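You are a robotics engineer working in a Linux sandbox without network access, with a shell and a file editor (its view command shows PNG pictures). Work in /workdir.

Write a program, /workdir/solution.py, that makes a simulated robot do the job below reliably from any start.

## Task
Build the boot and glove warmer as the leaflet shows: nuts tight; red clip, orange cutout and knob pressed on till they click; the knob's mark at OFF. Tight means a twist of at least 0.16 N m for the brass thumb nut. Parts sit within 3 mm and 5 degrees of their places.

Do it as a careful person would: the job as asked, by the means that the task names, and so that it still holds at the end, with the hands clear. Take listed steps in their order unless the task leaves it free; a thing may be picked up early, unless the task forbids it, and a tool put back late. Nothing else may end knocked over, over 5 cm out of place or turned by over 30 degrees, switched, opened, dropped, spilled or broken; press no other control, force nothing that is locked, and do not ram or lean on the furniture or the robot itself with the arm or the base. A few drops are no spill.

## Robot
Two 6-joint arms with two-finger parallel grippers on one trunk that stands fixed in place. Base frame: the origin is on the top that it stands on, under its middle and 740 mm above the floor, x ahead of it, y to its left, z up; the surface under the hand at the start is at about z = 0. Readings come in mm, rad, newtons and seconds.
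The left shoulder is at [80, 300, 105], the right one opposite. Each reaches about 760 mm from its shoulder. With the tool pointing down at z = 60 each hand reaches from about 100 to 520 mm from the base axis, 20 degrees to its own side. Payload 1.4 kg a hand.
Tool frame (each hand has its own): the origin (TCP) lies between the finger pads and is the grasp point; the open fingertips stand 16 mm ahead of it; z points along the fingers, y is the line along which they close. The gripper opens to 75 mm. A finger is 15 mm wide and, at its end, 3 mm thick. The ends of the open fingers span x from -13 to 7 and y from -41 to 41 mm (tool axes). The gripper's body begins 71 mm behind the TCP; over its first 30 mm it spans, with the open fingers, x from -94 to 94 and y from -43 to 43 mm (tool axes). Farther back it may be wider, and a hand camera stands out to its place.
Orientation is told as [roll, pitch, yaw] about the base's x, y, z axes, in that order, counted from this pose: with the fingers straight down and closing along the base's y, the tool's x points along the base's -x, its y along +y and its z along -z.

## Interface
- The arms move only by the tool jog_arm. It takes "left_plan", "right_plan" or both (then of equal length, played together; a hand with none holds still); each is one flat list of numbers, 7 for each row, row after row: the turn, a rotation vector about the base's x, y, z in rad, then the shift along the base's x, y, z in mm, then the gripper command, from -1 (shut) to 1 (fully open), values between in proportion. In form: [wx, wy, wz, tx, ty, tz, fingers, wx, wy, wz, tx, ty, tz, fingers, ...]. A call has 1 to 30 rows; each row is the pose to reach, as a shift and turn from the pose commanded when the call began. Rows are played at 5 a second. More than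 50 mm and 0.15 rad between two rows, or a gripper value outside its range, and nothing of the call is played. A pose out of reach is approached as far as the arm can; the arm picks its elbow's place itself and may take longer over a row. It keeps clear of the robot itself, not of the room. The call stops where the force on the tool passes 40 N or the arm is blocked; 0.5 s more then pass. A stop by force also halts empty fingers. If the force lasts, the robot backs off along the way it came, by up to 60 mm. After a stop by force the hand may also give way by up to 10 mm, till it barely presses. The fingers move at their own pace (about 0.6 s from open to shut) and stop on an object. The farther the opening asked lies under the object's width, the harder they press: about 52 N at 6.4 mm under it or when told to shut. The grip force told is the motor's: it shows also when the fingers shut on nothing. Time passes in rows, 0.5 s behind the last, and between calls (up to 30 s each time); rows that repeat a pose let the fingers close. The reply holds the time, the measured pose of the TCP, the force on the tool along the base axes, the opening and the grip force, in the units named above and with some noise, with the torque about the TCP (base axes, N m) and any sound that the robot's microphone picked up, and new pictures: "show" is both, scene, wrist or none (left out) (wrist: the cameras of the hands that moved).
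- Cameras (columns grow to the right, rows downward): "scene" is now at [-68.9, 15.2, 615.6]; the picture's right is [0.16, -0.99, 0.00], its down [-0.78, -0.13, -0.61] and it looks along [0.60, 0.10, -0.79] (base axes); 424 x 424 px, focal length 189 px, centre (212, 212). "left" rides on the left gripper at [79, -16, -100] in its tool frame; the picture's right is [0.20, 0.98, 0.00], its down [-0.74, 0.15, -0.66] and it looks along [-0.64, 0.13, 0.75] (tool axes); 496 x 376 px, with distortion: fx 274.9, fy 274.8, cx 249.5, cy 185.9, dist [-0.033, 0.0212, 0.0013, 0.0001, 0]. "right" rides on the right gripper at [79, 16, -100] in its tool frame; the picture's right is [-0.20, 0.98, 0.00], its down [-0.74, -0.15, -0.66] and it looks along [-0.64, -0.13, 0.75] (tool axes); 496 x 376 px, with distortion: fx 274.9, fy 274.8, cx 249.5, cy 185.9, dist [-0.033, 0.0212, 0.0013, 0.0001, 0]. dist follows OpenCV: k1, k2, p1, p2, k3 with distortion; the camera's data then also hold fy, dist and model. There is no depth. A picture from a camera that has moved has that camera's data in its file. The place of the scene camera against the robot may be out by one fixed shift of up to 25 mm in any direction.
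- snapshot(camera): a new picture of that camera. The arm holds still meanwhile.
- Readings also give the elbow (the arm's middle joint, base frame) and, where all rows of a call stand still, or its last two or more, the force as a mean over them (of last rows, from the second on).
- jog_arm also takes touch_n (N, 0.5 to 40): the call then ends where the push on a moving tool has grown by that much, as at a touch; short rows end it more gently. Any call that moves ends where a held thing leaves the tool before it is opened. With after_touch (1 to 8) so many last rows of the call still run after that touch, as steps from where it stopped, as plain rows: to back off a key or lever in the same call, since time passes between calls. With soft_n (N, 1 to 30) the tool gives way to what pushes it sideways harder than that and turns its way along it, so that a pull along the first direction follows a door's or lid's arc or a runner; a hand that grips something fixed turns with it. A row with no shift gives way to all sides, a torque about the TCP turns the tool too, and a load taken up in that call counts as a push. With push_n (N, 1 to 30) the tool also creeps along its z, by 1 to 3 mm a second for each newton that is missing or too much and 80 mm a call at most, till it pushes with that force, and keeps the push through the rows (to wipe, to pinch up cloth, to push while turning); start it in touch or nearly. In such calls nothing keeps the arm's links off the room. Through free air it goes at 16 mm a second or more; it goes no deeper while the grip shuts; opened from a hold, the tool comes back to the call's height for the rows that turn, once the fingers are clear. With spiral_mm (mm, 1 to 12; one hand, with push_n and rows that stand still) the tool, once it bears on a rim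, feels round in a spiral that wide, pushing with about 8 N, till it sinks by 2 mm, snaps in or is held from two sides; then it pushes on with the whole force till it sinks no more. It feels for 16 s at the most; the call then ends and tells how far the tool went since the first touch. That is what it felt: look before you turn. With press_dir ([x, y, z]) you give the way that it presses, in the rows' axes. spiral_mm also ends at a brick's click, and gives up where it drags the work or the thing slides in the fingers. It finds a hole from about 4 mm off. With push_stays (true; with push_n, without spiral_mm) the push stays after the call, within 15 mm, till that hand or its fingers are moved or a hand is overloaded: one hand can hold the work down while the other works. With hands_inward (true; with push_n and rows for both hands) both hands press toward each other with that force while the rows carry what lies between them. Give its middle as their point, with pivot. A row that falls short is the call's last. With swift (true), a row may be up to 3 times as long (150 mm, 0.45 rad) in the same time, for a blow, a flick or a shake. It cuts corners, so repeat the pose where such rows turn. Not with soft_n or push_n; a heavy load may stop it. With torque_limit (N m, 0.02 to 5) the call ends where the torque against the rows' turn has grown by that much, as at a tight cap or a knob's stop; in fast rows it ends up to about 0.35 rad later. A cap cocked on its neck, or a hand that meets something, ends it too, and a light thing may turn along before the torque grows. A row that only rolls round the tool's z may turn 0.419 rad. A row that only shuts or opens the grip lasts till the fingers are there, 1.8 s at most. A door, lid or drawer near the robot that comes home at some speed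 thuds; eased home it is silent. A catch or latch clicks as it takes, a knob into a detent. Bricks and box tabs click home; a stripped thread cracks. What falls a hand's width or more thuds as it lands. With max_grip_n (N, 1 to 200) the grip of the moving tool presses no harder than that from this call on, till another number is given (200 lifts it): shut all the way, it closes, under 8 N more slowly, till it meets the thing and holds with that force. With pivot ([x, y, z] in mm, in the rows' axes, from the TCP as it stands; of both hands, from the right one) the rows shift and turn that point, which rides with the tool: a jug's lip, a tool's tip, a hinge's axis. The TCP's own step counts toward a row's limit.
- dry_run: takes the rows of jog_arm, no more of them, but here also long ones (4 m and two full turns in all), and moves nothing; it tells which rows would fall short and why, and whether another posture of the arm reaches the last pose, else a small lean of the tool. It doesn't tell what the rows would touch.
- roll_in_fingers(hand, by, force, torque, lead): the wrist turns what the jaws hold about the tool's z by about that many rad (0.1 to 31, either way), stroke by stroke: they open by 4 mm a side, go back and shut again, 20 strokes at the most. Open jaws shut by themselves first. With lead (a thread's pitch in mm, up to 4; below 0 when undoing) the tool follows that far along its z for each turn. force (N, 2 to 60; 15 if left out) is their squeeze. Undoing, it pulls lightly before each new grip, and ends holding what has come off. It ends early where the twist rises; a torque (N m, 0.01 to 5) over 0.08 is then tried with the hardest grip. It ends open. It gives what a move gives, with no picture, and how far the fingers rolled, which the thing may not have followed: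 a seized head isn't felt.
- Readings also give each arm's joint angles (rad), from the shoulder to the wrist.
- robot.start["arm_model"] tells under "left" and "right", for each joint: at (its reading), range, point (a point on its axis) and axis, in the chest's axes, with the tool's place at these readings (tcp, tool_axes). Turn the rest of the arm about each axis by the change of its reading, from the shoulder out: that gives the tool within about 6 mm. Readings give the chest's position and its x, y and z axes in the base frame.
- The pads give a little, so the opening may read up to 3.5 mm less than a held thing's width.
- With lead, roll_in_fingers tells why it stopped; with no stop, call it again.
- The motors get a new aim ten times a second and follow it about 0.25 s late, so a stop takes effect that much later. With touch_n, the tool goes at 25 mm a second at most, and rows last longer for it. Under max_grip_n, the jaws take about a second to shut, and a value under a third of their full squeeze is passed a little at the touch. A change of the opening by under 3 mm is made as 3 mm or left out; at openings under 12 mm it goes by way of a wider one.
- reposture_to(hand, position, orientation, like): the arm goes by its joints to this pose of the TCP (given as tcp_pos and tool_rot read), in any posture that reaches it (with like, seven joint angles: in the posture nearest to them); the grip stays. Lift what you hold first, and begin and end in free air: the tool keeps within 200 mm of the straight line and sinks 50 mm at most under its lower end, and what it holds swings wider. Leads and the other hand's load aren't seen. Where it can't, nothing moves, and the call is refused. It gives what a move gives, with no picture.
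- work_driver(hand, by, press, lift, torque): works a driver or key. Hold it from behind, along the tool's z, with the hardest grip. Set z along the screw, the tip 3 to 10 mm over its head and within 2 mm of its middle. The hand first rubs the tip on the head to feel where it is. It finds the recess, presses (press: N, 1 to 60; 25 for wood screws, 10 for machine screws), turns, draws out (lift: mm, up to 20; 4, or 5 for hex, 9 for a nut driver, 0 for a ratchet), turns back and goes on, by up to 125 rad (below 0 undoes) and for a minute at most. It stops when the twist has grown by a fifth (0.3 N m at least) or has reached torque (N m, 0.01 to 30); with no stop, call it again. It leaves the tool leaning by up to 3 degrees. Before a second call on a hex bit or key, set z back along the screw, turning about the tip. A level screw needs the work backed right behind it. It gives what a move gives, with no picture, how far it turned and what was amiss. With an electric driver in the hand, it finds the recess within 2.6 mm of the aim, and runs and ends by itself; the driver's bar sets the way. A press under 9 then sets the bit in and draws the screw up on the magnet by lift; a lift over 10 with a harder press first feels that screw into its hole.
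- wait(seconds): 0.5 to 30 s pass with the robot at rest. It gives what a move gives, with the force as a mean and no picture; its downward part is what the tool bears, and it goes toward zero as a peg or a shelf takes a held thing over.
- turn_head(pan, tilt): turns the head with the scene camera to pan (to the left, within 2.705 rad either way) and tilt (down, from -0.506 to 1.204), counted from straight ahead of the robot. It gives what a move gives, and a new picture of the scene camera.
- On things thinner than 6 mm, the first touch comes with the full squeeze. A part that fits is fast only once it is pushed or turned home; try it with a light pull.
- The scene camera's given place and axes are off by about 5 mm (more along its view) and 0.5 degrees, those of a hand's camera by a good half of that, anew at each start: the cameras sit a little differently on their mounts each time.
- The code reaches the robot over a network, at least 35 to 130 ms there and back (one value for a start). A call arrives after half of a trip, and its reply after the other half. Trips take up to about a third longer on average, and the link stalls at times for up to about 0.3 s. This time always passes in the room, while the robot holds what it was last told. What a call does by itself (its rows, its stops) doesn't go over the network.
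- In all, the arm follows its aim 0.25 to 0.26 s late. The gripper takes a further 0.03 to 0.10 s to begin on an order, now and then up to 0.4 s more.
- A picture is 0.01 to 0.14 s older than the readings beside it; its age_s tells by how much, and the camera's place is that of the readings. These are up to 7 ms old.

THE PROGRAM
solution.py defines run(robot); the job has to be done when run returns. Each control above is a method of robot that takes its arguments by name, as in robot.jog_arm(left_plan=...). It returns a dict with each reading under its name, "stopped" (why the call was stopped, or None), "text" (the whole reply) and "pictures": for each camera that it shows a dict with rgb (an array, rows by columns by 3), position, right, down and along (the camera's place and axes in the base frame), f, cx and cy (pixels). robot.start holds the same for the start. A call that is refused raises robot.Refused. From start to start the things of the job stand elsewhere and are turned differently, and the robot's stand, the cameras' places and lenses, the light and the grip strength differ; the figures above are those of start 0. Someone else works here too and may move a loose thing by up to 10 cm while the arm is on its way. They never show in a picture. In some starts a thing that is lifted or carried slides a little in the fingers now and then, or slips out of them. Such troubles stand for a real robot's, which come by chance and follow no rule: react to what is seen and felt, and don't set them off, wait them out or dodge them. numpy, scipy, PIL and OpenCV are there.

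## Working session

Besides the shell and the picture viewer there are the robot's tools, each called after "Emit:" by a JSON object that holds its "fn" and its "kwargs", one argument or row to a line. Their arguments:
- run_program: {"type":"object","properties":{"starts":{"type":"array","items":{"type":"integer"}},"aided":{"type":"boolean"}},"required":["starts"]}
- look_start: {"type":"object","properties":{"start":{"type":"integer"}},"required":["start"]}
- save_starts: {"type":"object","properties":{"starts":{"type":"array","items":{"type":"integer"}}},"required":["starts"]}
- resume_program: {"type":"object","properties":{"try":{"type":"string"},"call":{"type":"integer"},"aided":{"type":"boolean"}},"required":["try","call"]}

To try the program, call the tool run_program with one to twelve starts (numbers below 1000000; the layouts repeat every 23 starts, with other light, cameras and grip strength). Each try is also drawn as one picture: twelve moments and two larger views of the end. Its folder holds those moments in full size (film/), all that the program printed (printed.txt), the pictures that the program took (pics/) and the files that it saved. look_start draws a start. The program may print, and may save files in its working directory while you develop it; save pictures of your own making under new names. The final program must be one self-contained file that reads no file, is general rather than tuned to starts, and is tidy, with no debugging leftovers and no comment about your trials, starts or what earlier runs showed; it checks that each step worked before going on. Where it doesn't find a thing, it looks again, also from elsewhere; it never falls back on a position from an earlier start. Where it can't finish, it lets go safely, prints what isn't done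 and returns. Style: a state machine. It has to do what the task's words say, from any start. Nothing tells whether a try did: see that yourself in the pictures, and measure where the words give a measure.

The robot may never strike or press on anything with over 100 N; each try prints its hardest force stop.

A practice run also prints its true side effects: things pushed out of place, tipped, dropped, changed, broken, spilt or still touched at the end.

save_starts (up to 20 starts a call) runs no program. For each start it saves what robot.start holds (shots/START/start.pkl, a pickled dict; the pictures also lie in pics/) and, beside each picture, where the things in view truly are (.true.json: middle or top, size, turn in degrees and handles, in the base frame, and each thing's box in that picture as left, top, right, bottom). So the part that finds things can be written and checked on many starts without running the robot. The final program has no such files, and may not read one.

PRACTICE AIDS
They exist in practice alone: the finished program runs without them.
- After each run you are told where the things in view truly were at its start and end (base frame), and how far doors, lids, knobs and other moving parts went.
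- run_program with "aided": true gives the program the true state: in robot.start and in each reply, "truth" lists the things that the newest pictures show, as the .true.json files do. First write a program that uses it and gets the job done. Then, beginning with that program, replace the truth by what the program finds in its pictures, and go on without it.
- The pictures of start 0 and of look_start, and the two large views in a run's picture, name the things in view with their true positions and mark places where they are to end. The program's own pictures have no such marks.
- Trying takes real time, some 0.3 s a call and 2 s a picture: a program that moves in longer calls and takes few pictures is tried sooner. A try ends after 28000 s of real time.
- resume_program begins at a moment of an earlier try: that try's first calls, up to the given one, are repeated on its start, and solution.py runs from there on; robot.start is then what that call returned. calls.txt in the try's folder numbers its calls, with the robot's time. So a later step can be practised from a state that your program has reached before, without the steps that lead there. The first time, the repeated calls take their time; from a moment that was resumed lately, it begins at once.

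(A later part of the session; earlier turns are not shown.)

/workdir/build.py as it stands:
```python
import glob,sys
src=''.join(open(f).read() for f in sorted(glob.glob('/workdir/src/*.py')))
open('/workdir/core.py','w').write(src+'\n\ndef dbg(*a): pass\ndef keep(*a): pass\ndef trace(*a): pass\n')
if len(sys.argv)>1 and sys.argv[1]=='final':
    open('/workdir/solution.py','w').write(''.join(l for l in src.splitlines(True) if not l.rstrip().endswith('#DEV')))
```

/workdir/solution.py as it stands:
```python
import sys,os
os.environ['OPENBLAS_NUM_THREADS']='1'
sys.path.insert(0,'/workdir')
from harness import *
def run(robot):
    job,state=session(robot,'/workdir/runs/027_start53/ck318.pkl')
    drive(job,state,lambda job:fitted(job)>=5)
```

```bash
cd /workdir && grep -v "  \[view" runs/029_start53/log.txt | cut -c1-190 | head -90
```

```text
    0 == choose call 318
  771   leaflet [ 0.1 -0.1  1.4  6.7 10.7  0.4]
  771   case 0.81 747 [-0.   0.3 -0.  -0.4 -0.1 -0.4] sight 0.8 767
  771   seating 0.0 0 [0.  0.  0.  0.  0.  0.4]
  771   case 0.74 437 [ 0.1 -0.3  0.1  0.3  0.1 -0.3] sight 0.75 538
  771   seating 0.46 44 [-0.5 -0.5 -0.  -0.3  0.  -1.5]
  771   case 0.7 449 [-0.4 -0.1 -0.   0.1 -0.3  0.3] sight 0.71 489
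  771   seating 0.0 0 [0.  0.  0.  0.  0.  0.2]
  771 found 3 views [('red clip', array([127., -97.,  12.]))]
  771 == choose call 326
  771 red clip left c5.1 w16 t8>8 [127. -97.   6.]>[ 0. 62. 50.] hold[-0. -0. 22.]
  774   resync [ 0.7  0.5 -0.3 -0.5 -0.4 -3.9] []
  780   near ['0.68/59/0.98', '0.68/59/0.98', '0.69/59/0.98', '0.68/59/0.99', '0.62/60/0.96', '0.52/78/0.89'] 0 0.77 [-0.   0.  -0.   0.5 -0.1 -0. ]
  783   trim [-0.  -0.3 -0.1 -0.6 -0.8  4.1]
  784   trim [-0.4 -0.9  0.1  3.4 -1.   4.1]
  785   closed 14.8 16 [ 0.4  0.9 -0.1 -3.5  0.9 -4.1]
  786   hold 0.81 29 [ 0.1  0.5 -0.  -0.4 -0.   0.1]
  786   sunk -4.1 29.6
  786 == choose call 336
  786 red clip left c4.9 w16 t7>7 [129. -99.  36.]>[-220. -120.    0.] hold[-5. -0. 18.]
  786 == deliver call 336
  801   hold 0.61 29 [ 0.1  0.8  0.  -0.5 -0.2  0.1]
  803   down [ 0.  -0.1 -0.3 -0.9  0.4 -1.9]
  806   near ['0.77/59/0.80', '0.75/60/0.75', '0.78/59/0.80', '0.75/60/0.73', '0.43/61/0.87', '0.58/77/0.68'] 0 0.81 [-0.  -0.1 -0.  -0.9  0.  -0.1]
  806 == choose call 343
  806 red clip left c4.6 w16 t0>0 [-220. -120.   -0.]>[ 0. 62. 50.] hold[-2. -0. 22.]
  809   resync [ 0.6  0.  -0.3 -0.1  1.  -4.3] []
  810   near ['0.71/60/0.82', '0.72/59/0.77', '0.72/59/0.78', '0.71/60/0.78', '0.43/62/0.86', '0.55/77/0.69'] 0 0.76 [-0.  -0.   0.   0.1  0.4 -0.1]
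  813   trim [-0.1  0.  -0.2 -0.4 -0.9  0.3]
  813   trim [-0.1  0.  -0.2 -0.4 -0.9  0.3]
  814   closed 14.3 16 [-0.  -0.   0.1  0.7  0.2 -0.3]
  816   hold 0.72 29 [ 0.1  0.6  0.  -0.8 -0.2 -0.1]
  816   sunk -0.3 29.7
  816 == deliver call 351
  820   case 0.74 640 [ 0.1 -0.1 -0.   0.   0.   0. ] sight 0.75 662
  820   hold 0.64 30 [ 0.1  1.   0.  -0.7 -0.3 -0.1]
  825   case 0.75 598 [ 0. -0.  0.  0.  0.  0.] sight 0.75 615
  825   hold 0.74 29 [ 0.1  1.3  0.  -0.6 -0.2 -0.2]
  825   hover [-0.   0.2 -0.2 -0.  -0.3 10.5] [0. 0. 0.]
  828   seek [ 0.   0.4 -0.1 -0.2 -0.6  1.5] [-2.7  0.6 -0.9]
  830   lower [-0.1  0.1  0.1  0.8 -0.6  0.7] [ 4.3 -1.6  2.7]
  832   push 4 [-0.   0.   0.5  0.7 -0.8  0.4] [ 0.4 -0.1  3.5] []
  834   push 8 [-0.2 -0.1 -0.   0.8 -0.7 -0.1] [1.6 0.  6.4] []
  835   push 12 [ 0.   0.1  0.3  0.9 -0.7 -0.3] [ 3.  -0.1 11.1] []
  837   push 16 [-0.1  0.3  0.2  0.8 -1.1 -0.7] [ 0.8 -0.1 13.7] []
  839   push 20 [-0.1  0.2  0.5  1.2 -1.5 -1.3] [-0.9  0.1 18.3] ['heard: snap']
  840   eased [-0.1  0.   0.3  0.6 -0.8 -0.5] [ 1.5  0.4 -1.7]
  844   case 0.73 617 [-0.  -0.1  0.   0.  -0.   0. ] sight 0.74 657
  844   seating 0.59 59 [ 0.3  0.1  0.   0.  -0.1 -0. ]
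Fitted the red clip.
  844 == choose call 368
  844 dust filter right c9.3 w56 t40>53 [ 201. -341.   10.]>[-205. -210.    0.] hold[-28.  -0.  37.]
  852   resync [-0.1 -0.2  0.1  1.7 -0.9  0.5] []
  856   near ['0.68/82/0.64', '0.67/80/0.61', '0.53/97/0.47', '0.44/82/-0.29', '0.77/81/0.80', '0.38/84/-0.04'] 4 0.85 [-0.2  2.1 -0.1  5.3  0.4 -4. ]
Setback: the dust filter has moved
  856 == choose call 372
  856 dust filter right c9.6 w56 t37>53 [ 206. -340.    6.]>[-205. -210.    0.] hold[-28.  -0.  37.]
  861   resync [ 0.4 -0.1  0.2  0.3 -0.6  6.1] []
  862   near ['0.93/80/0.96', '0.94/80/0.96', '0.90/82/0.84', '0.45/118/-0.37', '0.83/82/0.79', '0.30/123/-0.15'] 0 1.02 [-0.4  0.6 -0.  -3.5 -0.5 -0.2]
  864   trim [-0.  -0.1 -0.   0.9 -0.2 -0.7]
  864   trim [-0.  -0.1 -0.   0.9 -0.2 -0.7]
  866   closed 54.6 56 [-0.1  0.2  0.  -0.3  0.4  0.4]
  867   hold 0.81 78 [ 0.1  0.6  0.2 -0.5  0.  -0.1]
  867   sunk -0.3 26.1
  867 == deliver call 379
  874   hold 0.88 77 [-0.3 -1.2  0.  -1.6  0.4 -0.6]
  876   down [-0.8 -0.7 -0.1  2.   0.7 -8.2]
  879   near ['0.23/103/-0.08', '0.53/103/0.34', '0.53/103/0.34', '0.59/103/0.44', '0.89/103/0.99', '0.46/99/0.57'] 4 1.0 [ 78.8  43.5  -1.7 -21.7  42.    6. ]
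  879 == choose call 386
  879 dust filter right c8.9 w56 t37>53 [-228. -168.    6.]>[-205. -210.    0.] hold[-28.  -0.  37.]
  886   resync [-0.5  0.3 -0.3 -1.6 -0.9 -4.6] []
  894   near ['0.84/103/0.89', '0.84/103/0.89', '0.83/103/0.89', '0.26/123/-0.18', '0.85/103/0.84', '0.18/123/-0.17'] 0 0.94 [-1.6 -1.   0.3  0.1 -0.7 -1.2]
  897   trim [ 0.4 -0.1  0.1  0.7  1.5  0.9]
  898   trim [ 0.2 -0.   0.1  0.2  0.6  0.1]
  899   closed 54.6 56 [ 0.3  0.2  0.  -0.3  1.3  0.4]
  901   hold 0.73 79 [ 0.2 -0.7  0.4 -2.4 -0.9 -0.1]
  901   sunk -0.7 29.0
  901 == deliver call 396
  909   hold 0.89 78 [ 0.2 -0.   0.2 -1.7 -0.2  0.1]
  911   down [-0.1 -0.2 -0.2  0.  -0.2 -3.9]
  914   near ['0.92/103/0.27', '0.89/103/0.24', '0.92/103/0.27', '0.67/103/-0.00', '0.20/103/-0.44', '0.51/99/0.49'] 0 0.89 [ 1.5  1.2 -0.5  0.6 -0.5 -0.3]
  914 == choose call 404
  914 dust filter left c3.2 w12 t8>8 [-205. -210.   -0.]>[  0. -36.  12.] hold[ 3. -0. 40.]
  921   resync [ 0.2 -0.3  0.   1.3  2.   1.6] []
  928   near ['0.87/123/0.95', '0.88/123/0.95', '0.87/123/0.95', '0.87/123/0.94', '0.11/103/0.18', '0.64/123/0.93'] 0 1.01 [-1.5 -0.9 -0.  -0.4 -1.8 -0.1]
  931   trim [-0.5 -0.1 -0.  -0.1 -2.3  2.8]
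  932   trim [ 0.1  0.1 -0.   0.5  0.7  0.2]
  933   closed 11.2 12 [-0.1 -0.1  0.  -0.5 -0.7 -0.1]
  935   hold 0.87 68 [ 0.  -0.  -0.8 -0.2 -0.1 -0.3]
  935   sunk -0.4 30.2
```

```bash
cd /workdir && ls && python3 build.py final && wc -l solution.py && grep -n "dbg\|keep(\|trace\|#DEV\|remarks\|sounds" solution.py | head -20; awk 'length>120' solution.py | wc -l
```

```text
__pycache__
all3.sh
build.py
c1.py
c2.py
c3.py
c4.py
c5.py
c6.py
cams5.pkl
ck
cols.pkl
core.py
d1.py
d2.py
d3.py
d4.py
d5.py
d6.py
data.py
dev.py
dg.py
e1.py
e2.py
e3.py
e4.py
e5.py
ed.py
errfit.py
f1.py
fake.py
fitgeo.py
fv.py
geo.py
harness.py
hv.py
i1.py
i2.py
i3.py
i4.py
i5.py
k1.py
k2.py
k3.py
k4.py
k5.py
k6.py
k7.py
k8.py
kin.py
kin0.py
mk.py
mont.py
n1.py
n2.py
n3.py
n4.py
old.py
ortho.py
p1.py
p2.py
p3.py
p4.py
pics
q1.py
q2.py
q3.py
q4.py
q5.py
q6.py
q7.py
q8.py
res.py
runs
s1.py
s2.py
s3.py
sb.py
sfm.py
shots
sm.py
solution.py
src
src015
src018
src019
src020
src023
src027
st.py
start0
t1.py
t2.py
t3.py
t4.py
t5.py
t6.py
t7.py
tab.py
tq.py
tq2.py
tq3.py
tr.py
tr2.py
u1.py
v
v6.pkl
vw.py
wrap.py
2811 solution.py
1007:        return view.focal[0] * np.sqrt(np.trace(doubt[:3, :3]) + np.trace(doubt[3:, 3:]) / 300 ** 2)
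0
```

```bash
cd /workdir && cat build.py && wc -l src/*.py
```

```text
import glob,sys
src=''.join(open(f).read() for f in sorted(glob.glob('/workdir/src/*.py')))
open('/workdir/core.py','w').write(src+'\n\ndef dbg(*a): pass\ndef keep(*a): pass\ndef trace(*a): pass\n')
if len(sys.argv)>1 and sys.argv[1]=='final':
    open('/workdir/solution.py','w').write(''.join(l for l in src.splitlines(True) if not l.rstrip().endswith('#DEV')))
   187 src/a_head.py
    47 src/a_hue.py
   233 src/b_solid.py
   245 src/c_models.py
   329 src/d_view.py
   334 src/e_detect.py
   225 src/f_bench.py
   206 src/g_plan.py
   207 src/h_rig.py
   487 src/j_hands.py
   341 src/k_job.py
  2841 total
```

```bash
cd /workdir && sed -n 1,470p solution.py
```

```text
"""Builds the boot and glove warmer with two arms.

Units are mm, rad, N and s. A pose is a 4 x 4 matrix; most helpers also take stacks of them.
"""
import itertools
from collections import Counter
from contextlib import suppress
from dataclasses import dataclass
from functools import cache, cached_property, lru_cache

import cv2
import numpy as np
from scipy.sparse.csgraph import dijkstra
from scipy.spatial import ConvexHull
from scipy.spatial.transform import Rotation

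X, Y, Z = np.eye(3)
HERE = np.eye(4)
rad = np.radians


# ---------------------------------------------------------------- poses

def norm(v):
    return np.linalg.norm(v, axis=-1)


def unit(v):
    return v / np.maximum(norm(v), 1e-9)[..., None]


def turn(rotvec):
    """Rotation matrices of rotation vectors."""
    rotvec = np.array(rotvec, float)
    return Rotation.from_rotvec(rotvec.reshape(-1, 3)).as_matrix().reshape(rotvec.shape + (3,))


def about(axis, angle):
    return turn(np.multiply.outer(angle, axis))


def rotvec_of(rot):
    return Rotation.from_matrix(np.array(rot).reshape(-1, 3, 3)).as_rotvec().reshape(rot.shape[:-1])


def pose(place=(0, 0, 0), rot=np.eye(3)):
    place = np.asarray(place, float)
    out = np.zeros(np.broadcast_shapes(place.shape[:-1], rot.shape[:-2]) + (4, 4))
    out[..., :3, :3], out[..., :3, 3], out[..., 3, 3] = rot, place, 1
    return out


def at(T):
    return T[..., :3, 3]


def axes(T):
    return T[..., :3, :3]


def inv(T):
    back = np.swapaxes(axes(T), -1, -2)
    return pose(-(back @ at(T)[..., None])[..., 0], back)


def carry(T, points):
    """Points (n, 3) of a frame, in the frame that holds its pose."""
    return np.asarray(points, float) @ np.swapaxes(axes(T), -1, -2) + at(T)[..., None, :]


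def shifted(T, shift):
    return pose(at(T) + shift, axes(T))


def nudged(T, step):
    """The pose turned about its own origin by step[:3] and shifted by step[3:], in the outer axes."""
    return pose(at(T) + step[..., 3:], turn(step[..., :3]) @ axes(T))


def gap(A, B):
    """The step that nudges A into B."""
    return np.concatenate([rotvec_of(axes(B) @ np.swapaxes(axes(A), -1, -2)), at(B) - at(A)], -1)


def planar_moves(reach, step, yaws):
    """A grid of nudges in the level plane."""
    spread = np.arange(-reach, reach + 1, step)
    return np.array(list(itertools.product([0], [0], rad(yaws), spread, spread, [0])))


def aligning(a, b):
    """The smallest rotation that takes direction a to direction b."""
    axis = np.cross(a, b + 1e-7 * np.roll(a, 1) + 1e-7 * X)
    return about(unit(axis), np.arctan2(norm(axis), a @ b))


def heading(v):
    return np.arctan2(v[..., 1], v[..., 0])


def wrap(angle):
    return (angle + np.pi) % (2 * np.pi) - np.pi


# ---------------------------------------------------------------- arm kinematics

HANDS = ("left", "right")
SIDE = {"left": 1, "right": -1}
DOWN = np.diag([-1.0, 1.0, -1.0])
SHOULDER = np.array([20.0, 0, 105])
UPPER_ARM = np.array([0, 0, 264.0])
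FOREARM = np.array([245.0, 0, 60])
WRIST = np.array([0, 0, -74.0])
HAND = np.array([-44.0, 0, -166.3])
JOINT_MIN = np.array([-2.5, -1.45, 0.34, -1.53, -1.45, -2.04])
JOINT_MAX = np.array([2.5, 2.0, 2.95, 1.53, 1.45, 2.04])
HOME = np.array([0, 0.44, 1.33, 1.37, 0, 0])


def base_of(hand):
    return np.array([60.0, 300 * SIDE[hand], 0])


def linkage(hand, q):
    """Tool pose, a point on each joint's axis and the axes. Joints count alike on both arms."""
    q = np.asarray(q, float)
    swing = about(Z, q[..., 0])
    upper = swing @ about(Y, q[..., 1])
    fore = upper @ about(Y, q[..., 2] - np.pi / 2)
    wrist = fore @ about(Y, q[..., 3] - np.pi / 2)
    yawed = wrist @ about(X, q[..., 4])
    rolled = yawed @ about(Z, q[..., 5])
    root = np.broadcast_to(base_of(hand), q.shape[:-1] + (3,))
    shoulder = root + swing @ SHOULDER
    elbow = shoulder + upper @ UPPER_ARM
    bend = elbow + fore @ FOREARM
    centre = bend + wrist @ WRIST
    points = np.stack([root, shoulder, elbow, bend, centre, centre], -2)
    dirs = np.stack([swing @ Z, swing @ Y, swing @ Y, swing @ Y, wrist @ X, yawed @ Z], -2)
    return pose(centre + rolled @ HAND, rolled @ DOWN), points, dirs


def forward(hand, q):
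    return linkage(hand, q)[0]


def jacobian(hand, q, point=None):
    """Turn and shift of a point that rides on the tool (default: the TCP), for each joint."""
    tool, points, dirs = linkage(hand, q)
    point = at(tool) if point is None else point
    return np.swapaxes(np.concatenate([dirs, np.cross(dirs, point[..., None, :] - points)], -1), -1, -2)


def inverse(hand, T):
    """Joint angles for tool poses; the elbow's angle is 0 where a pose is out of reach."""
    rolled = axes(T) @ DOWN
    centre = at(T) - rolled @ HAND - base_of(hand)
    swing = heading(centre)
    rest = about(Z, -swing) @ rolled
    pitch = np.arctan2(rest[..., 0, 2], rest[..., 2, 2])
    out = norm(centre[..., :2]) - WRIST[2] * np.sin(pitch) - SHOULDER[0]
    up = centre[..., 2] - WRIST[2] * np.cos(pitch) - SHOULDER[2]
    a, b = norm(UPPER_ARM), norm(FOREARM)
    cosine = (out ** 2 + up ** 2 - a * a - b * b) / (2 * a * b)
    bent = np.arccos(np.clip(cosine, -1, 1))
    shoulder = np.arctan2(out, up) - np.arctan2(b * np.sin(bent), a + b * np.cos(bent))
    elbow = bent + np.arctan2(FOREARM[2], FOREARM[0])
    return np.stack([swing, shoulder, np.where(cosine < 1, elbow, 0), wrap(pitch + np.pi - shoulder - elbow),
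                     -np.arcsin(np.clip(rest[..., 1, 2], -1, 1)), np.arctan2(rest[..., 1, 0], rest[..., 1, 1])], -1)


def shifting(hand, q, shift):
    """The change of the joint angles that shifts the tool a little without turning it, kept within 0.15 rad."""
    rates = jacobian(hand, q) * np.repeat([1000, 1], 3)[:, None]
    across = np.swapaxes(rates, -1, -2)
    change = (np.linalg.solve(across @ rates + 100 * np.eye(6), across[..., 3:]) @ shift[..., None])[..., 0]
    return change / np.maximum(np.abs(change).max(-1, keepdims=True) / 0.15, 1)


def weight_torque(hand, q):
    """The torque (N m) that the arm's own weight puts on each joint."""
    tool, points, dirs = linkage(hand, q)
    middles = (points[..., 1:4, :] + points[..., 2:5, :]) / 2
    masses = np.concatenate([middles, carry(tool, [[-44, 0, -131], [-25, 0, -85]])], -2)
    weights = np.array([1.47, 0.98, 0.47, 0.4, 0.75]) * 9.81e-3 * (np.arange(1, 6) >= np.arange(6)[:, None])
    levers = np.einsum("jm,...mk->...jk", weights, masses) - weights.sum(1)[:, None] * points
    return (np.cross(levers, -Z) * dirs).sum(-1)


# ---------------------------------------------------------------- colours

# Each colour, lit and shaded: mean and spread of its brightness, redness and warmth (logs, against the table's wood).
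PAINTS = {
    "wood": [(0, 0, 0, 0.1, 0.03, 0.035), (-0.3, 0.03, 0.02, 0.15, 0.04, 0.05)],
    "board": [(-0.61, 0.2, -0.05, 0.13, 0.035, 0.035), (-0.95, 0.2, -0.04, 0.2, 0.05, 0.06)],
    "white": [(0.2, -0.1, -0.16, 0.15, 0.03, 0.03), (-0.25, -0.06, -0.14, 0.25, 0.04, 0.04)],
    "black": [(-0.75, -0.16, -0.25, 0.18, 0.07, 0.06), (-1.4, -0.02, -0.15, 0.28, 0.12, 0.09)],
    "blue": [(-0.45, -0.55, -0.7, 0.2, 0.14, 0.09), (-1.1, -0.55, -0.72, 0.3, 0.17, 0.13)],
    "yellow": [(-0.3, 0.07, 0.9, 0.18, 0.04, 0.25), (-0.85, 0.13, 1.1, 0.25, 0.06, 0.3)],
    "orange": [(-0.22, 0.38, 0.4, 0.15, 0.06, 0.15), (-0.75, 0.55, 0.75, 0.25, 0.08, 0.2)],
    "red": [(-0.5, 0.65, -0.2, 0.2, 0.18, 0.07), (-1.3, 0.95, -0.12, 0.3, 0.25, 0.1)],
    "green": [(-0.35, -0.6, 0.27, 0.15, 0.15, 0.08), (-0.85, -0.48, 0.33, 0.25, 0.2, 0.14)],
    "copper": [(-0.4, 0.19, 0.07, 0.13, 0.05, 0.04), (-1.1, 0.34, 0.23, 0.2, 0.06, 0.09),
               (-0.3, 0.13, -0.04, 0.1, 0.025, 0.03)],
    "brass": [(-0.36, -0.05, 0.28, 0.28, 0.1, 0.08), (-1.1, 0.26, 0.55, 0.35, 0.12, 0.22)]}
COLOURS = [*PAINTS, "silver", "any"]
TONES = np.array([[1 / 3, 1, 0], [1 / 3, -1, 1], [1 / 3, 0, -1]], np.float32)
WOOD_TONE = np.array([5.2, 0.09, 0.16])


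def agreement():
    """How much a pixel speaks for a surface: by the colours of the surface, the pixel and what lies behind.

    A pixel that what lies behind explains just as well is left out (NaN).
    """
    index = COLOURS.index
    table = np.eye(len(COLOURS)) * 1.3 - 0.3
    table[index("any")] = 0.6
    table[:, :2] = -1
    for surface, pixels, worth in (
            ("white", ["black"], 0), ("black", ["white", "board"], -0.2), ("copper", ["board", "wood"], -0.4),
            ("brass", ["copper", "yellow"], 0.4), ("yellow", ["brass"], 0.4), ("green", ["brass", "white"], 0.3),
            ("blue", ["black"], 0), ("silver", COLOURS, -0.05), ("silver", ["orange"], -1),
            ("silver", ["white", "black", "copper", "blue"], 0.8)):
        table[index(surface), [index(pixel) for pixel in pixels]] = worth
    table = np.repeat(table[..., None], len(COLOURS), 2)
    for behind in range(2, len(COLOURS)):
        explained = (table[behind, :, 0] >= 0) & (np.arange(len(COLOURS)) >= 2)
        table[:, explained, behind] = np.nan
    table[:, :, index("any")] = np.nan
    return table


AGREEMENT = agreement()


# ---------------------------------------------------------------- solid models

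class Box:
    """A box along the axes of its solid, with rounded edges."""
    flat_sided = True

    def __init__(self, xs, ys, zs, colour="any", fillet=0.0, drawn=True, solid=True):
        self.lo, self.hi = np.sort(np.array([xs, ys, zs], float)).T
        self.colour, self.fillet, self.drawn, self.solid = colour, fillet, drawn, solid

    def distance(self, points):
        d = np.abs(points - (self.lo + self.hi) / 2) - (self.hi - self.lo) / 2
        return norm(np.maximum(d, 0)) + np.minimum(d.max(-1), 0)

    def entry(self, start, ray, inset=0.0):
        """How far along its ray each start enters the box; infinite where it misses."""
        inset = np.minimum(inset, (self.hi - self.lo) / 2)
        a, b = (self.lo + inset - start) / ray, (self.hi - inset - start) / ray
        near = np.maximum(np.minimum(a, b).max(-1), 0)
        return np.where(near < np.maximum(a, b).min(-1), near, np.inf)

    def rims(self, spacing):
        """Points on the edges, with the normals of the two faces that meet there."""
        size = self.hi - self.lo
        for k in np.flatnonzero(size > 4):
            count = max(1, int((size[k] - 3) / spacing))
            along = self.lo[k] + 1.5 + (size[k] - 3) * (np.arange(count) + 0.5) / count
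            i, j = (k + 1) % 3, (k + 2) % 3
            for u, v in itertools.product((-1, 1), repeat=2):
                points = np.tile(np.where(u * np.eye(3)[i] + v * np.eye(3)[j] > 0, self.hi, self.lo), (count, 1))
                points[:, k] = along
                yield points, u * np.eye(3)[i], v * np.eye(3)[j], self.fillet

    def flanks(self, eye, spacing):
        return ()

    def skin(self, spacing):
        """Points spread over the faces, their normals and the area of each."""
        size = self.hi - self.lo
        for k, side in itertools.product(range(3), (0, 1)):
            counts = np.where(np.arange(3) == k, 1, np.ceil(size / spacing)).astype(int)
            shares = (np.indices(counts).reshape(3, -1).T + 0.5) / counts
            shares[:, k] = side
            yield self.lo + shares * size, (2 * side - 1) * np.eye(3)[k], size.prod() / size[k] / len(shares)


class Tube:
    """An upright cylinder, hollow if it has a bore. Its top may be rounded more than its foot."""
    flat_sided = False

    def __init__(self, radius, zs, colour="any", bore=0.0, xy=(0, 0), fillet=0.0, dome=None, drawn=True, solid=True):
        self.radius, self.bore, self.xy = radius, bore, np.array(xy, float)
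        self.lo, self.hi = np.r_[self.xy - radius, zs[0]], np.r_[self.xy + radius, zs[1]]
        self.colour, self.fillet, self.drawn, self.solid = colour, fillet, drawn, solid
        self.dome = fillet if dome is None else dome

    def distance(self, points):
        r = norm(points[..., :2] - self.xy)
        across = np.maximum(r - self.radius, self.bore - r if self.bore else -np.inf)
        along = np.maximum(self.lo[2] - points[..., 2], points[..., 2] - self.hi[2])
        return np.hypot(np.maximum(across, 0), np.maximum(along, 0)) + np.minimum(np.maximum(across, along), 0)

    def entry(self, start, ray, inset=0.0):
        offset, flat = start[..., :2] - self.xy, ray[..., :2]
        square = (flat ** 2).sum(-1)
        nearest = -(offset * flat).sum(-1) / square

        def chord(radius):
            half = np.sqrt(np.maximum(nearest ** 2 - ((offset ** 2).sum(-1) - radius ** 2) / square, 0))
            return nearest - half, nearest + half

        top = self.hi[2] - inset - (0.75 * self.dome if self.dome > 3 else 0)
        a, b = (self.lo[2] + inset - start[..., 2]) / ray[..., 2], (top - start[..., 2]) / ray[..., 2]
        first, last = chord(self.radius - inset)
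        near, far = np.maximum(np.maximum(np.minimum(a, b), first), 0), np.minimum(np.maximum(a, b), last)
        if self.bore:
            first, last = chord(self.bore + inset)
            near = np.where((near >= first) & (near < last), last, near)
        return np.where(near < far, near, np.inf)

    def rims(self, spacing):
        for radius, outward in ((self.radius, 1), (self.bore, -1)):
            if radius:
                count = 4 * max(3, int(np.pi / 2 * radius / spacing))
                radial = about(Z, (np.arange(count) + 0.5) * 2 * np.pi / count) @ X
                for z, up in ((self.lo[2], -Z), (self.hi[2], Z)):
                    fillet = 0 if outward < 0 else self.dome if up[2] > 0 else self.fillet
                    yield np.r_[self.xy, z] + radius * radial, outward * radial, up, fillet

    def flanks(self, eye, spacing):
        """Points and normals on the two straight outlines, as seen from the eye."""
        toward = eye[:2] - self.xy
        low, high = self.lo[2] + self.fillet, self.hi[2] - self.dome
        count = max(1, round((high - low) / spacing))
        for side in (-1, 1):
            normal = about(Z, heading(toward) + side * np.arccos(min(1, self.radius / norm(toward)))) @ X
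            heights = low + (high - low) * (np.arange(count) + 0.5) / count
            yield np.r_[self.xy, 0] + self.radius * normal + np.outer(heights, Z), np.tile(normal, (count, 1))

    def skin(self, spacing):
        """Points spread over the outside, their normals and the area of each."""
        def spread(low, high):
            marks = np.linspace(low, high, int(np.ceil((high - low) / spacing)) + 1)
            return list(zip((marks[1:] + marks[:-1]) / 2, np.diff(marks)))

        dome = self.dome if self.dome > 3 else 0
        low, high = self.lo[2], self.hi[2]
        profile = [(self.radius, z, 1, 0, width) for z, width in spread(low, high - dome)]
        profile += [(r, low, 0, -1, width) for r, width in spread(self.bore, self.radius)]
        profile += [(r, high, 0, 1, width) for r, width in spread(self.bore, self.radius - dome)]
        for arc, width in spread(0, dome * np.pi / 2):
            out, up = np.cos(arc / dome), np.sin(arc / dome)
            profile.append((self.radius - dome * (1 - out), high - dome * (1 - up), out, up, width))
        for r, z, out, up, width in profile:
            arcs, lengths = np.transpose(spread(0, 2 * np.pi * r))
            radial = about(Z, arcs / r) @ X
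            yield np.r_[self.xy, z] + r * radial, out * radial + up * Z, width * lengths[0]


class Solid:
    """A rigid union of boxes and tubes. A piece that isn't solid is a marking or a hole on another."""

    def __init__(self, *pieces, spacing=2.5):
        self.pieces, self.spacing = pieces, spacing
        self.bulk = [piece for piece in pieces if piece.solid]
        self.lo = np.min([piece.lo for piece in pieces], 0)
        self.hi = np.max([piece.hi for piece in pieces], 0)
        self.corners = np.array(list(itertools.product(*zip(self.lo, self.hi))))

    def distance(self, points):
        return np.min([piece.distance(points) for piece in self.bulk], 0)

    def hides(self, points, eye, slack=0.1):
        """Which points the solid hides from the eye (both in its own frame)."""
        ray = eye - points + 1e-7
        return np.any([piece.entry(points, ray, slack + 0.45 * piece.fillet) < 1 for piece in self.bulk], 0)

    @cached_property
    def balls(self):
        """Rows of centre and radius along the solid's outside, to keep it clear of things."""
        spacing = np.clip(norm(self.hi - self.lo) / 10, 6, 16)
        points = [points for piece in self.bulk for found in (piece.rims(spacing), piece.skin(1.5 * spacing))
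                  for points, *_ in found]
        points = np.vstack(points)
        return np.c_[points, np.zeros(len(points))]

    @cached_property
    def dots(self):
        """Points spread over the outside, with their normals, their colours and the area that each stands for."""
        size = self.hi - self.lo
        spacing = min(np.sqrt(size @ np.roll(size, 1) / 90), 15)
        found = []
        for piece in self.bulk:
            own = np.vstack([np.c_[points, np.broadcast_to(normals, points.shape), np.full(len(points), area)]
                             for points, normals, area in piece.skin(spacing)])
            for other in self.bulk:
                own = own[(other.distance(own[:, :3] + 0.3 * own[:, 3:6]) > 0) | (other is piece)]
            found.append(own)
        found = np.vstack(found)
        colours = np.zeros(len(found), int)
        for piece in self.pieces:
            colours[piece.distance(found[:, :3]) < 0.01] = COLOURS.index(piece.colour)
        return found[:, :3], found[:, 3:6], colours, found[:, 6]

    @cached_property
    def rims(self):
        rows = []
        for piece in self.pieces:
            for points, n1, n2, fillet in piece.rims(self.spacing) if piece.drawn else ():
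                n1, n2 = np.broadcast_to(n1, points.shape), np.broadcast_to(n2, points.shape)
                around = points + 0.5 * np.array([n1 - n2, n2 - n1, n1 + n2])
                filled = np.zeros(around.shape[:2], bool)
                for other in self.bulk if piece.solid else ():
                    if other.colour == piece.colour:
                        filled |= other.distance(around) < 0
                flush = filled.sum(0) % 2 == 1
                rows.append(np.c_[points, n1, n2, np.tile((fillet, piece.flat_sided), (len(points), 1))][~flush])
        return np.vstack(rows)

    def edges(self, eye):
        """Points and tangents of the edges that show from the eye, and how far its rounding blurs each.

        A rounded edge that isn't on the outline shows where it meets a flat face.
        """
        points, n1, n2, fillet, flat = np.split(self.rims, [3, 6, 9, 10], 1)
        core = points - fillet * (n1 + n2)
        sight = unit(eye - core)
        a, b = (n1 * sight).sum(1, keepdims=True), (n2 * sight).sum(1, keepdims=True)
        outline = a * b < 0
        normals = unit(np.where(outline, np.abs(b) * n1 + np.abs(a) * n2, flat * n1 + n2))
        tangents = np.where(outline & (fillet > 3), np.cross(normals, sight), np.cross(n1, n2))
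        keep = (outline | (a > 0) & (fillet < 3))[:, 0]
        blurs = 0.6 * fillet * flat * ~outline
        found = [((core + fillet * normals)[keep], tangents[keep], normals[keep], blurs[keep])]
        for piece in self.bulk:
            for points, normals in piece.flanks(eye, self.spacing) if piece.drawn else ():
                found.append((points, np.tile(Z, (len(points), 1)), normals, np.zeros((len(points), 1))))
        points, tangents, normals, blurs = (np.vstack(column) for column in zip(*found))
        seen = ~self.hides(points + 0.05 * normals, eye)
        return points[seen], tangents[seen], blurs[seen]


class Hull:
    """The convex hull of some points. It only hides things and gets in their way."""
    colour, fillet, drawn, solid = "any", 0.0, False, True

    def __init__(self, points):
        self.points = np.array(points, float)
        self.lo, self.hi = self.points.min(0), self.points.max(0)
        self.planes = np.unique(ConvexHull(self.points).equations.round(6), axis=0)

    def distance(self, points):
        return (points @ self.planes[:, :3].T + self.planes[:, 3]).max(-1)

    def entry(self, start, ray, inset=0.0):
        rate = ray @ self.planes[:, :3].T
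        crossing = -(start @ self.planes[:, :3].T + self.planes[:, 3] + inset) / rate
        near = np.maximum(np.where(rate < 0, crossing, 0).max(-1), 0)
        return np.where(near < np.where(rate > 0, crossing, np.inf).min(-1), near, np.inf)


class Balls:
    """Balls that get in the way of things."""
    solid = True

    def __init__(self, centres, radii):
        self.centres, self.radii = centres, radii
        self.lo, self.hi = (centres - radii[:, None]).min(0), (centres + radii[:, None]).max(0)

    def distance(self, points):
        return (norm(points[..., None, :] - self.centres) - self.radii).min(-1)


# ---------------------------------------------------------------- the fixtures, in the frame of the case's middle
```

```bash
cd /workdir && cat src/k_job.py
```

```text
# ---------------------------------------------------------------- looking over the table

CELLS = np.array(list(itertools.product(range(-280, 301, 40), range(-560, 561, 40), [15.0])))
CASE_MARKS = np.array(list(itertools.product((-110, -40, 70), (-110, -40, 40, 110), [40.0])))


class Scout:
    """Takes views of the table with the hands' cameras and finds the loose parts in them."""

    def __init__(self, rig):
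        self.rig, self.bench, self.eyes, self.views = rig, rig.bench, Eyes(rig), []

    @property
    def blockers(self):
        return [(BULK, self.bench.case), (LEAFLET, self.bench.leaflet)]

    def peer(self, arm, points, wants, blockers=()):
        """Takes a view that shows much of what is wanted and is unlike the last ones. Tells if there was one."""
        rig, wanted = self.rig, wants > 0
        q = viewpoints(arm, rig.rng, 1500)
        worth = sight_quality(arm, q, points[wanted], blockers) @ wants[wanted]
        worth *= 1 - np.minimum(norm((q - arm.aim) * JOINT_REACH) / 3000, 0.5)
        for view in self.views[-8:]:
            if view.hand == arm.hand:
                worth *= np.clip(norm(q - view.q) / 1.2, 0.3, 1)
        best = np.argsort(-worth)[:300]
        best = best[arm.room(q[best], self.bench.obstacles() + self.bench.unseen, 30, WIDEST) > 22]
        if not len(best) or worth[best[0]] < 0.5:
            return False
        rig.make_room(arm)
        rig.travel(arm, q[best[0]])
        rig.grip(arm, WIDEST)
        self.views.append(rig.look(arm))
        return True

    def cover(self, arm, cells, wants, count):
        """Takes views of the wanted cells on an arm's side, and lowers the wants by what they show."""
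        distance = np.array([norm(cells[:, :2] - other.root[:2]) for other in (arm, *self.rig.arms)])
        own, enough = distance[0] < distance.min(0) + 120, min(3, 0.04 * wants.sum())
        for _ in range(count):
            if (wants * own).sum() < enough or not self.peer(arm, cells, wants * own, self.blockers):
                break
            shown = sight_quality(arm, arm.q[None], cells, self.blockers)[0]
            gain = (wants * own * shown).sum()
            wants *= 0.3 ** shown
            if gain < enough:
                break

    def survey(self):
        """Learns how the arms and cameras truly stand, and finds the leaflet and the parts."""
        rig, bench = self.rig, self.bench
        wants = np.where(clearance(CELLS[:, None], np.zeros(1), self.blockers + [(TRUNK, rig.cal.base())]) > 1, 1.0, 0)
        wants *= np.where(np.abs(CELLS[:, 0] - 60) < 240, 1, 0.5)
        for arm in rig.arms:
            for _ in range(4):
                if self.peer(arm, CASE_MARKS, np.ones(len(CASE_MARKS))):
                    wants *= 0.5 ** sight_quality(arm, arm.q[None], CELLS, self.blockers)[0]
            self.cover(arm, CELLS, wants, 12)
            rig.park(arm)
        for view in self.views:
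            if view.sighting.support < 0.5 or view.sighting.count < 400:
                view.camera = rig.cal.camera(view.hand, view.q, view.drift)
        bench.leaflet = find_leaflet(self.views, LEAFLET_PLACE, 70)
        self.identify(WITHIN_REACH, BARE)

    def review(self):
        """Looks at the case with an empty hand, and notes if it has slid."""
        bench, marks = self.bench, carry(self.bench.case, CASE_MARKS)
        arm = min(bench.arms, key=lambda arm: (arm.part is not None, norm(at(arm.tool) - at(bench.case))))
        try:
            if self.peer(arm, marks, np.ones(len(marks))):
                self.eyes.case_in(self.views.pop(), at(bench.case), bench.standing())
        finally:
            bench.jostled = False

    def plumb(self):
        """Looks at the nozzles and the case together. Gives how far each nozzle stands beside its place."""
        bench, self.views = self.bench, []
        nozzles = [part for part in bench.fitted if part.kind in (YELLOW_NOZZLE, BLUE_NOZZLE)]
        marks = np.vstack([carry(bench.case, CASE_MARKS), *[[part.middle + 26 * Z] * 2 for part in nozzles]])
        for arm in sorted(bench.arms, key=lambda arm: norm(arm.root - at(bench.case))):
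            for _ in range(3 - len(self.views)):
                self.peer(arm, marks, np.ones(len(marks)))
        for view in self.views:
            view.camera = self.rig.cal.camera(view.hand, view.q, view.drift)
        case = fit_edges(self.views, [(CASE, HERE)], bench.case, certainty((0.01, 0.01, 1), (2, 2, 0.01)),
                         [thing for thing in bench.standing() if thing[0] is not CASE])
        dbg('  plumb', round(case.support, 2), case.count, deg(gap(bench.case, case.T)))  #DEV
        for view in self.views:
            view.camera = bench.case @ inv(case.T) @ view.camera
        return {part: self.eyes.askew(self.views, part) for part in nozzles if case.support > 0.5}

    def search(self, step, centre, radius, count, afresh):
        """Looks for the missing parts round a point and in a step's seat; if afresh, for all the loose parts there."""
        rig, bench = self.rig, self.bench
        area = np.clip([centre[:2] - radius, centre[:2] + radius], *WITHIN_REACH)
        height = np.clip(max(kind.size.max() for kind in bench.missing) + 8, 50, 160)
        bench.unseen = [(Solid(Box(*area.T, (0, height))), HERE)]
        cells = CELLS[norm((CELLS - centre)[:, :2]) < radius]
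        cells[BULK.distance(carry(inv(bench.case), cells)) < 0, 2] = DECK_TOP + 10
        wants = np.where(clearance(cells[:, None], np.zeros(1), self.blockers + [(TRUNK, rig.cal.base())]) > 1, 1.0, 0)
        for arm in sorted(rig.arms, key=lambda arm: norm(at(arm.tool) - centre)):
            self.cover(arm, cells, wants, count)
        bench.leaflet = find_leaflet(self.views, bench.leaflet, 0)
        dbg('  leaflet', deg(gap(LEAFLET_PLACE, bench.leaflet)))  #DEV
        doubted = [part for part in bench.loose if afresh and norm((part.middle - centre)[:2]) < radius - 50]
        bench.parts = [part for part in bench.parts if part not in doubted]
        if step.kind in bench.missing:
            seated = Part(step.kind, bench.seat(step))
            if self.eyes.finds_seated(self.views, seated, step, 0.55):
                bench.parts.append(seated)
        self.identify(area, bench.ground())

    def identify(self, area, ground):
        bench = self.bench
        finder = Finder(self.views, bench.standing() + [(TRUNK, self.rig.cal.base())], ground, self.rig.rng)
        found = [Part(kind, T) for kind, T in finder.parts(bench.missing, area)]
        dbg('found', len(self.views), 'views', [(p.kind.name, p.middle.round()) for p in found if len(found) < 9])  #DEV
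        bench.parts, bench.unseen, self.views = bench.parts + found, [], []


# ---------------------------------------------------------------- the job, as a state machine

class Job:
    """Each state is a method that does one thing and gives the next state."""
    MOST_SETBACKS, MOST_NUDGES = 12, 6
    SEARCHES = ((130, 3, False), (260, 5, True), (1500, 12, True), (1500, 12, True))

    def __init__(self, robot):
        self.rig = Rig(robot)
        self.bench = self.hands = self.scout = self.plan = None
        self.to_do, self.flaws, self.last_seen = list(STEPS), [], np.zeros(3)
        self.setbacks = self.searches = self.nudges = 0

    def work(self):
        state = self.begin
        while state:
            state = self.advance(state)
        undone = self.flaws + [f"fitting the {step.kind.name}" for step in self.to_do]
        print("Not done: " + ", ".join(undone) if undone else "The warmer is built.")

    def advance(self, state):
        try:
            return state()
        except (Setback, self.rig.robot.Refused, ArithmeticError, ValueError) as setback:
            print(f"Setback: {setback}")
            self.setbacks += 1
            if state in (self.reseat, self.turn) or state == self.deliver and self.plan.target.step:
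                self.bench.jostled = True
            if isinstance(setback, Missing):
                self.forget(setback.part)
            if self.setbacks > self.MOST_SETBACKS + 3:
                return None
            return self.recover

    def forget(self, part):
        self.last_seen, self.searches = part.middle, 0
        self.bench.parts.remove(part)

    def step_done(self):
        print(f"Fitted the {self.to_do.pop(0).kind.name}.")
        self.setbacks = 0
        return self.choose

    def begin(self):
        """Finds the board with the head's camera and lifts the hands."""
        robot = self.rig.robot
        heads = ((0, 0.9), (0.4, 0.9), (-0.4, 0.9), (0, 1.15), (0, 0.65))
        replies = itertools.chain([robot.start], (robot.turn_head(pan=pan, tilt=tilt) for pan, tilt in heads))
        boards = (find_board(View(r["pictures"]["scene"], camera_of(r["pictures"]["scene"]))) for r in replies)
        board = next((board for board in boards if board is not None), None)
        if board is None:
            print("The board with the case is nowhere to be seen.")
            return None
        self.rig.anchor(board)
        self.bench, self.hands, self.scout = self.rig.bench, Hands(self.rig), Scout(self.rig)
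        for arm in self.rig.arms:
            self.rig.rise(arm)
        return self.survey

    def survey(self):
        for arm in self.rig.arms:
            self.rig.park(arm)
        self.scout.survey()
        self.searches = 2
        return self.choose

    def search(self):
        """Looks for what is missing, each time in a wider circle."""
        self.searches += 1
        self.scout.search(self.to_do[0], self.last_seen, *self.SEARCHES[self.searches - 1])
        return self.choose

    def review(self):
        self.scout.review()
        return self.choose

    def choose(self):
        """Decides what to do next."""
        bench = self.bench
        if self.setbacks > self.MOST_SETBACKS:
            return self.finish
        if not self.to_do:
            return self.review if bench.jostled else self.straighten
        step, held = self.to_do[0], next((arm.part for arm in bench.arms if arm.part), None)
        parts = [part for part in bench.loose if part.kind is step.kind]
        begun = any(part.step is step for part in bench.fitted)
        if not held and not begun and bench.missing and self.searches < len(self.SEARCHES) - bool(parts):
            return self.search
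        if bench.jostled:
            return self.review
        if begun:
            return self.turn
        self.plan = self.plan_held(held, step) if held else self.plan_loose(parts, step)
        dbg(self.plan)  #DEV
        if self.plan:
            return self.deliver if held else self.fetch
        if held or not parts:
            return self.finish
        raise Missing(parts[0])

    def plan_held(self, part, step):
        """The part in the hand goes on to its seat, unless that has failed again or it was only in the way."""
        wanted = part.kind is step.kind
        for least in (0.8, -2) if wanted and self.setbacks % 3 != 2 else ():
            plan = Planner(self.bench, part, 0, least).to_seat(step)
            if plan:
                return plan
        return self.plan_rest(part, 0 if wanted else 120)

    def plan_rest(self, part, away):
        return Planner(self.bench, part).aside(away) or Planner(self.bench, part, 0, -15).aside(0)

    def plan_loose(self, parts, step):
        """The cheapest transfer for a step; else one that clears the way for it; else a tight one."""
        def cheapest(*options):
            plans = [Planner(bench, part, self.setbacks, *options).to_seat(step) for part in parts]
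            return min(filter(None, plans), key=lambda plan: plan.cost, default=None)

        def clearing():
            places = np.array([at(bench.seat(step)), *[part.middle for part in parts]])
            near = sorted(bench.loose, key=lambda other: other.kind.solid.distance(carry(inv(other.T), places)).min())
            for other in [other for other in near if other not in parts][:3]:
                plan = Planner(bench, other, self.setbacks).aside(120)
                if plan and cheapest(0.8, 13, [other]):
                    return plan
            return None

        bench = self.bench
        return cheapest(0.8, 13) or cheapest(-0.5, 8) or clearing() or cheapest(-4, 8)

    def fetch(self):
        """Picks the planned part up, if it is where the plan has it."""
        plan = self.plan
        self.rig.make_room(plan.arm)
        self.hands.approach(plan)
        if unlike(plan.source.T, plan.part.T, plan.part.kind) > 5 + 2 * self.setbacks:
            raise Setback(f"the {plan.part.kind.name} has moved")
        self.hands.grasp(plan)
        if plan.half_done and (plan.target.step.snug or self.setbacks % 2):
            return self.reseat
        self.hands.lift(plan, 10 + 3 * self.setbacks)
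        return self.deliver if unlike(inv(plan.grasp), plan.arm.hold, plan.part.kind) < 4 else self.choose

    def deliver(self):
        """Takes the held part to its seat, or sets it down to be taken anew."""
        plan = self.plan
        self.rig.make_room(plan.arm)
        self.hands.bring(plan)
        if not plan.target.step:
            self.hands.set_down(plan)
            return self.choose
        return self.after_fit(self.hands.fit(plan, self.hands.enter(plan), wary=True))

    def reseat(self):
        """Presses a part home that has been found in its seat, but not at rest there."""
        plan, self.rig.heard = self.plan, ""
        plan.target.T = plan.part.kind.likest(plan.target.T, plan.part.T)
        return self.after_fit(self.hands.fit(plan, self.hands.sighted_seat(plan), wary=False))

    def after_fit(self, miss):
        kind = self.plan.part.kind
        return self.turn if kind is NUT or kind is KNOB and abs(miss[2]) > rad(2.5) else self.step_done()

    def turn(self):
        """Tightens the nut, or sets the knob's mark to OFF."""
        part = next(part for part in self.bench.fitted if part.step is self.to_do[0])
        turning = Turning(self.rig, part)
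        self.rig.make_room(turning.arm)
        if part.kind is NUT:
            turning.tighten()
        elif not turning.zero():
            self.flaws.append("setting the knob's mark to OFF")
        return self.step_done()

    def straighten(self):
        """Sets upright the pipe whose nozzle stands farthest beside its place, till none does by much."""
        nozzle, askew = max(self.scout.plumb().items(), key=lambda item: norm(item[1]), default=(None, np.zeros(3)))
        if norm(askew) < 2:
            return self.finish
        nozzle.T = shifted(self.bench.seat(nozzle.step), askew)
        plan = self.nudges < self.MOST_NUDGES and Planner(self.bench, nozzle, self.setbacks).to_seat(nozzle.step)
        if not plan:
            if norm(askew) > 3:
                self.flaws.append(f"setting the pipe of a {nozzle.kind.name} upright")
            return self.finish
        dbg(plan)  #DEV
        self.nudges += 1
        self.rig.make_room(plan.arm)
        self.hands.set_upright(plan, 0.8 * askew)
        return self.straighten

    def recover(self):
        """Gets the hands clear after a setback. Where setbacks heap up, what is known of the part is doubted."""
        for arm in self.rig.arms:
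            lost = self.hands.withdraw(arm)
            if lost:
                self.forget(lost)
        if not self.bench.parts:
            return self.survey
        if self.setbacks % 3 == 0 and self.plan and self.plan.part in self.bench.loose:
            self.forget(self.plan.part)
            self.searches = 1
        return self.choose

    def finish(self):
        """Sets down what a hand still holds and parks the arms."""
        for arm in self.rig.arms:
            plan = arm.part and self.plan_rest(arm.part, 0)
            if plan:
                self.hands.bring(plan)
                self.hands.set_down(plan)
            self.rig.grip(arm, max(arm.asked, 40))
            self.rig.park(arm)
        return None


def run(robot):
    Job(robot).work()
```

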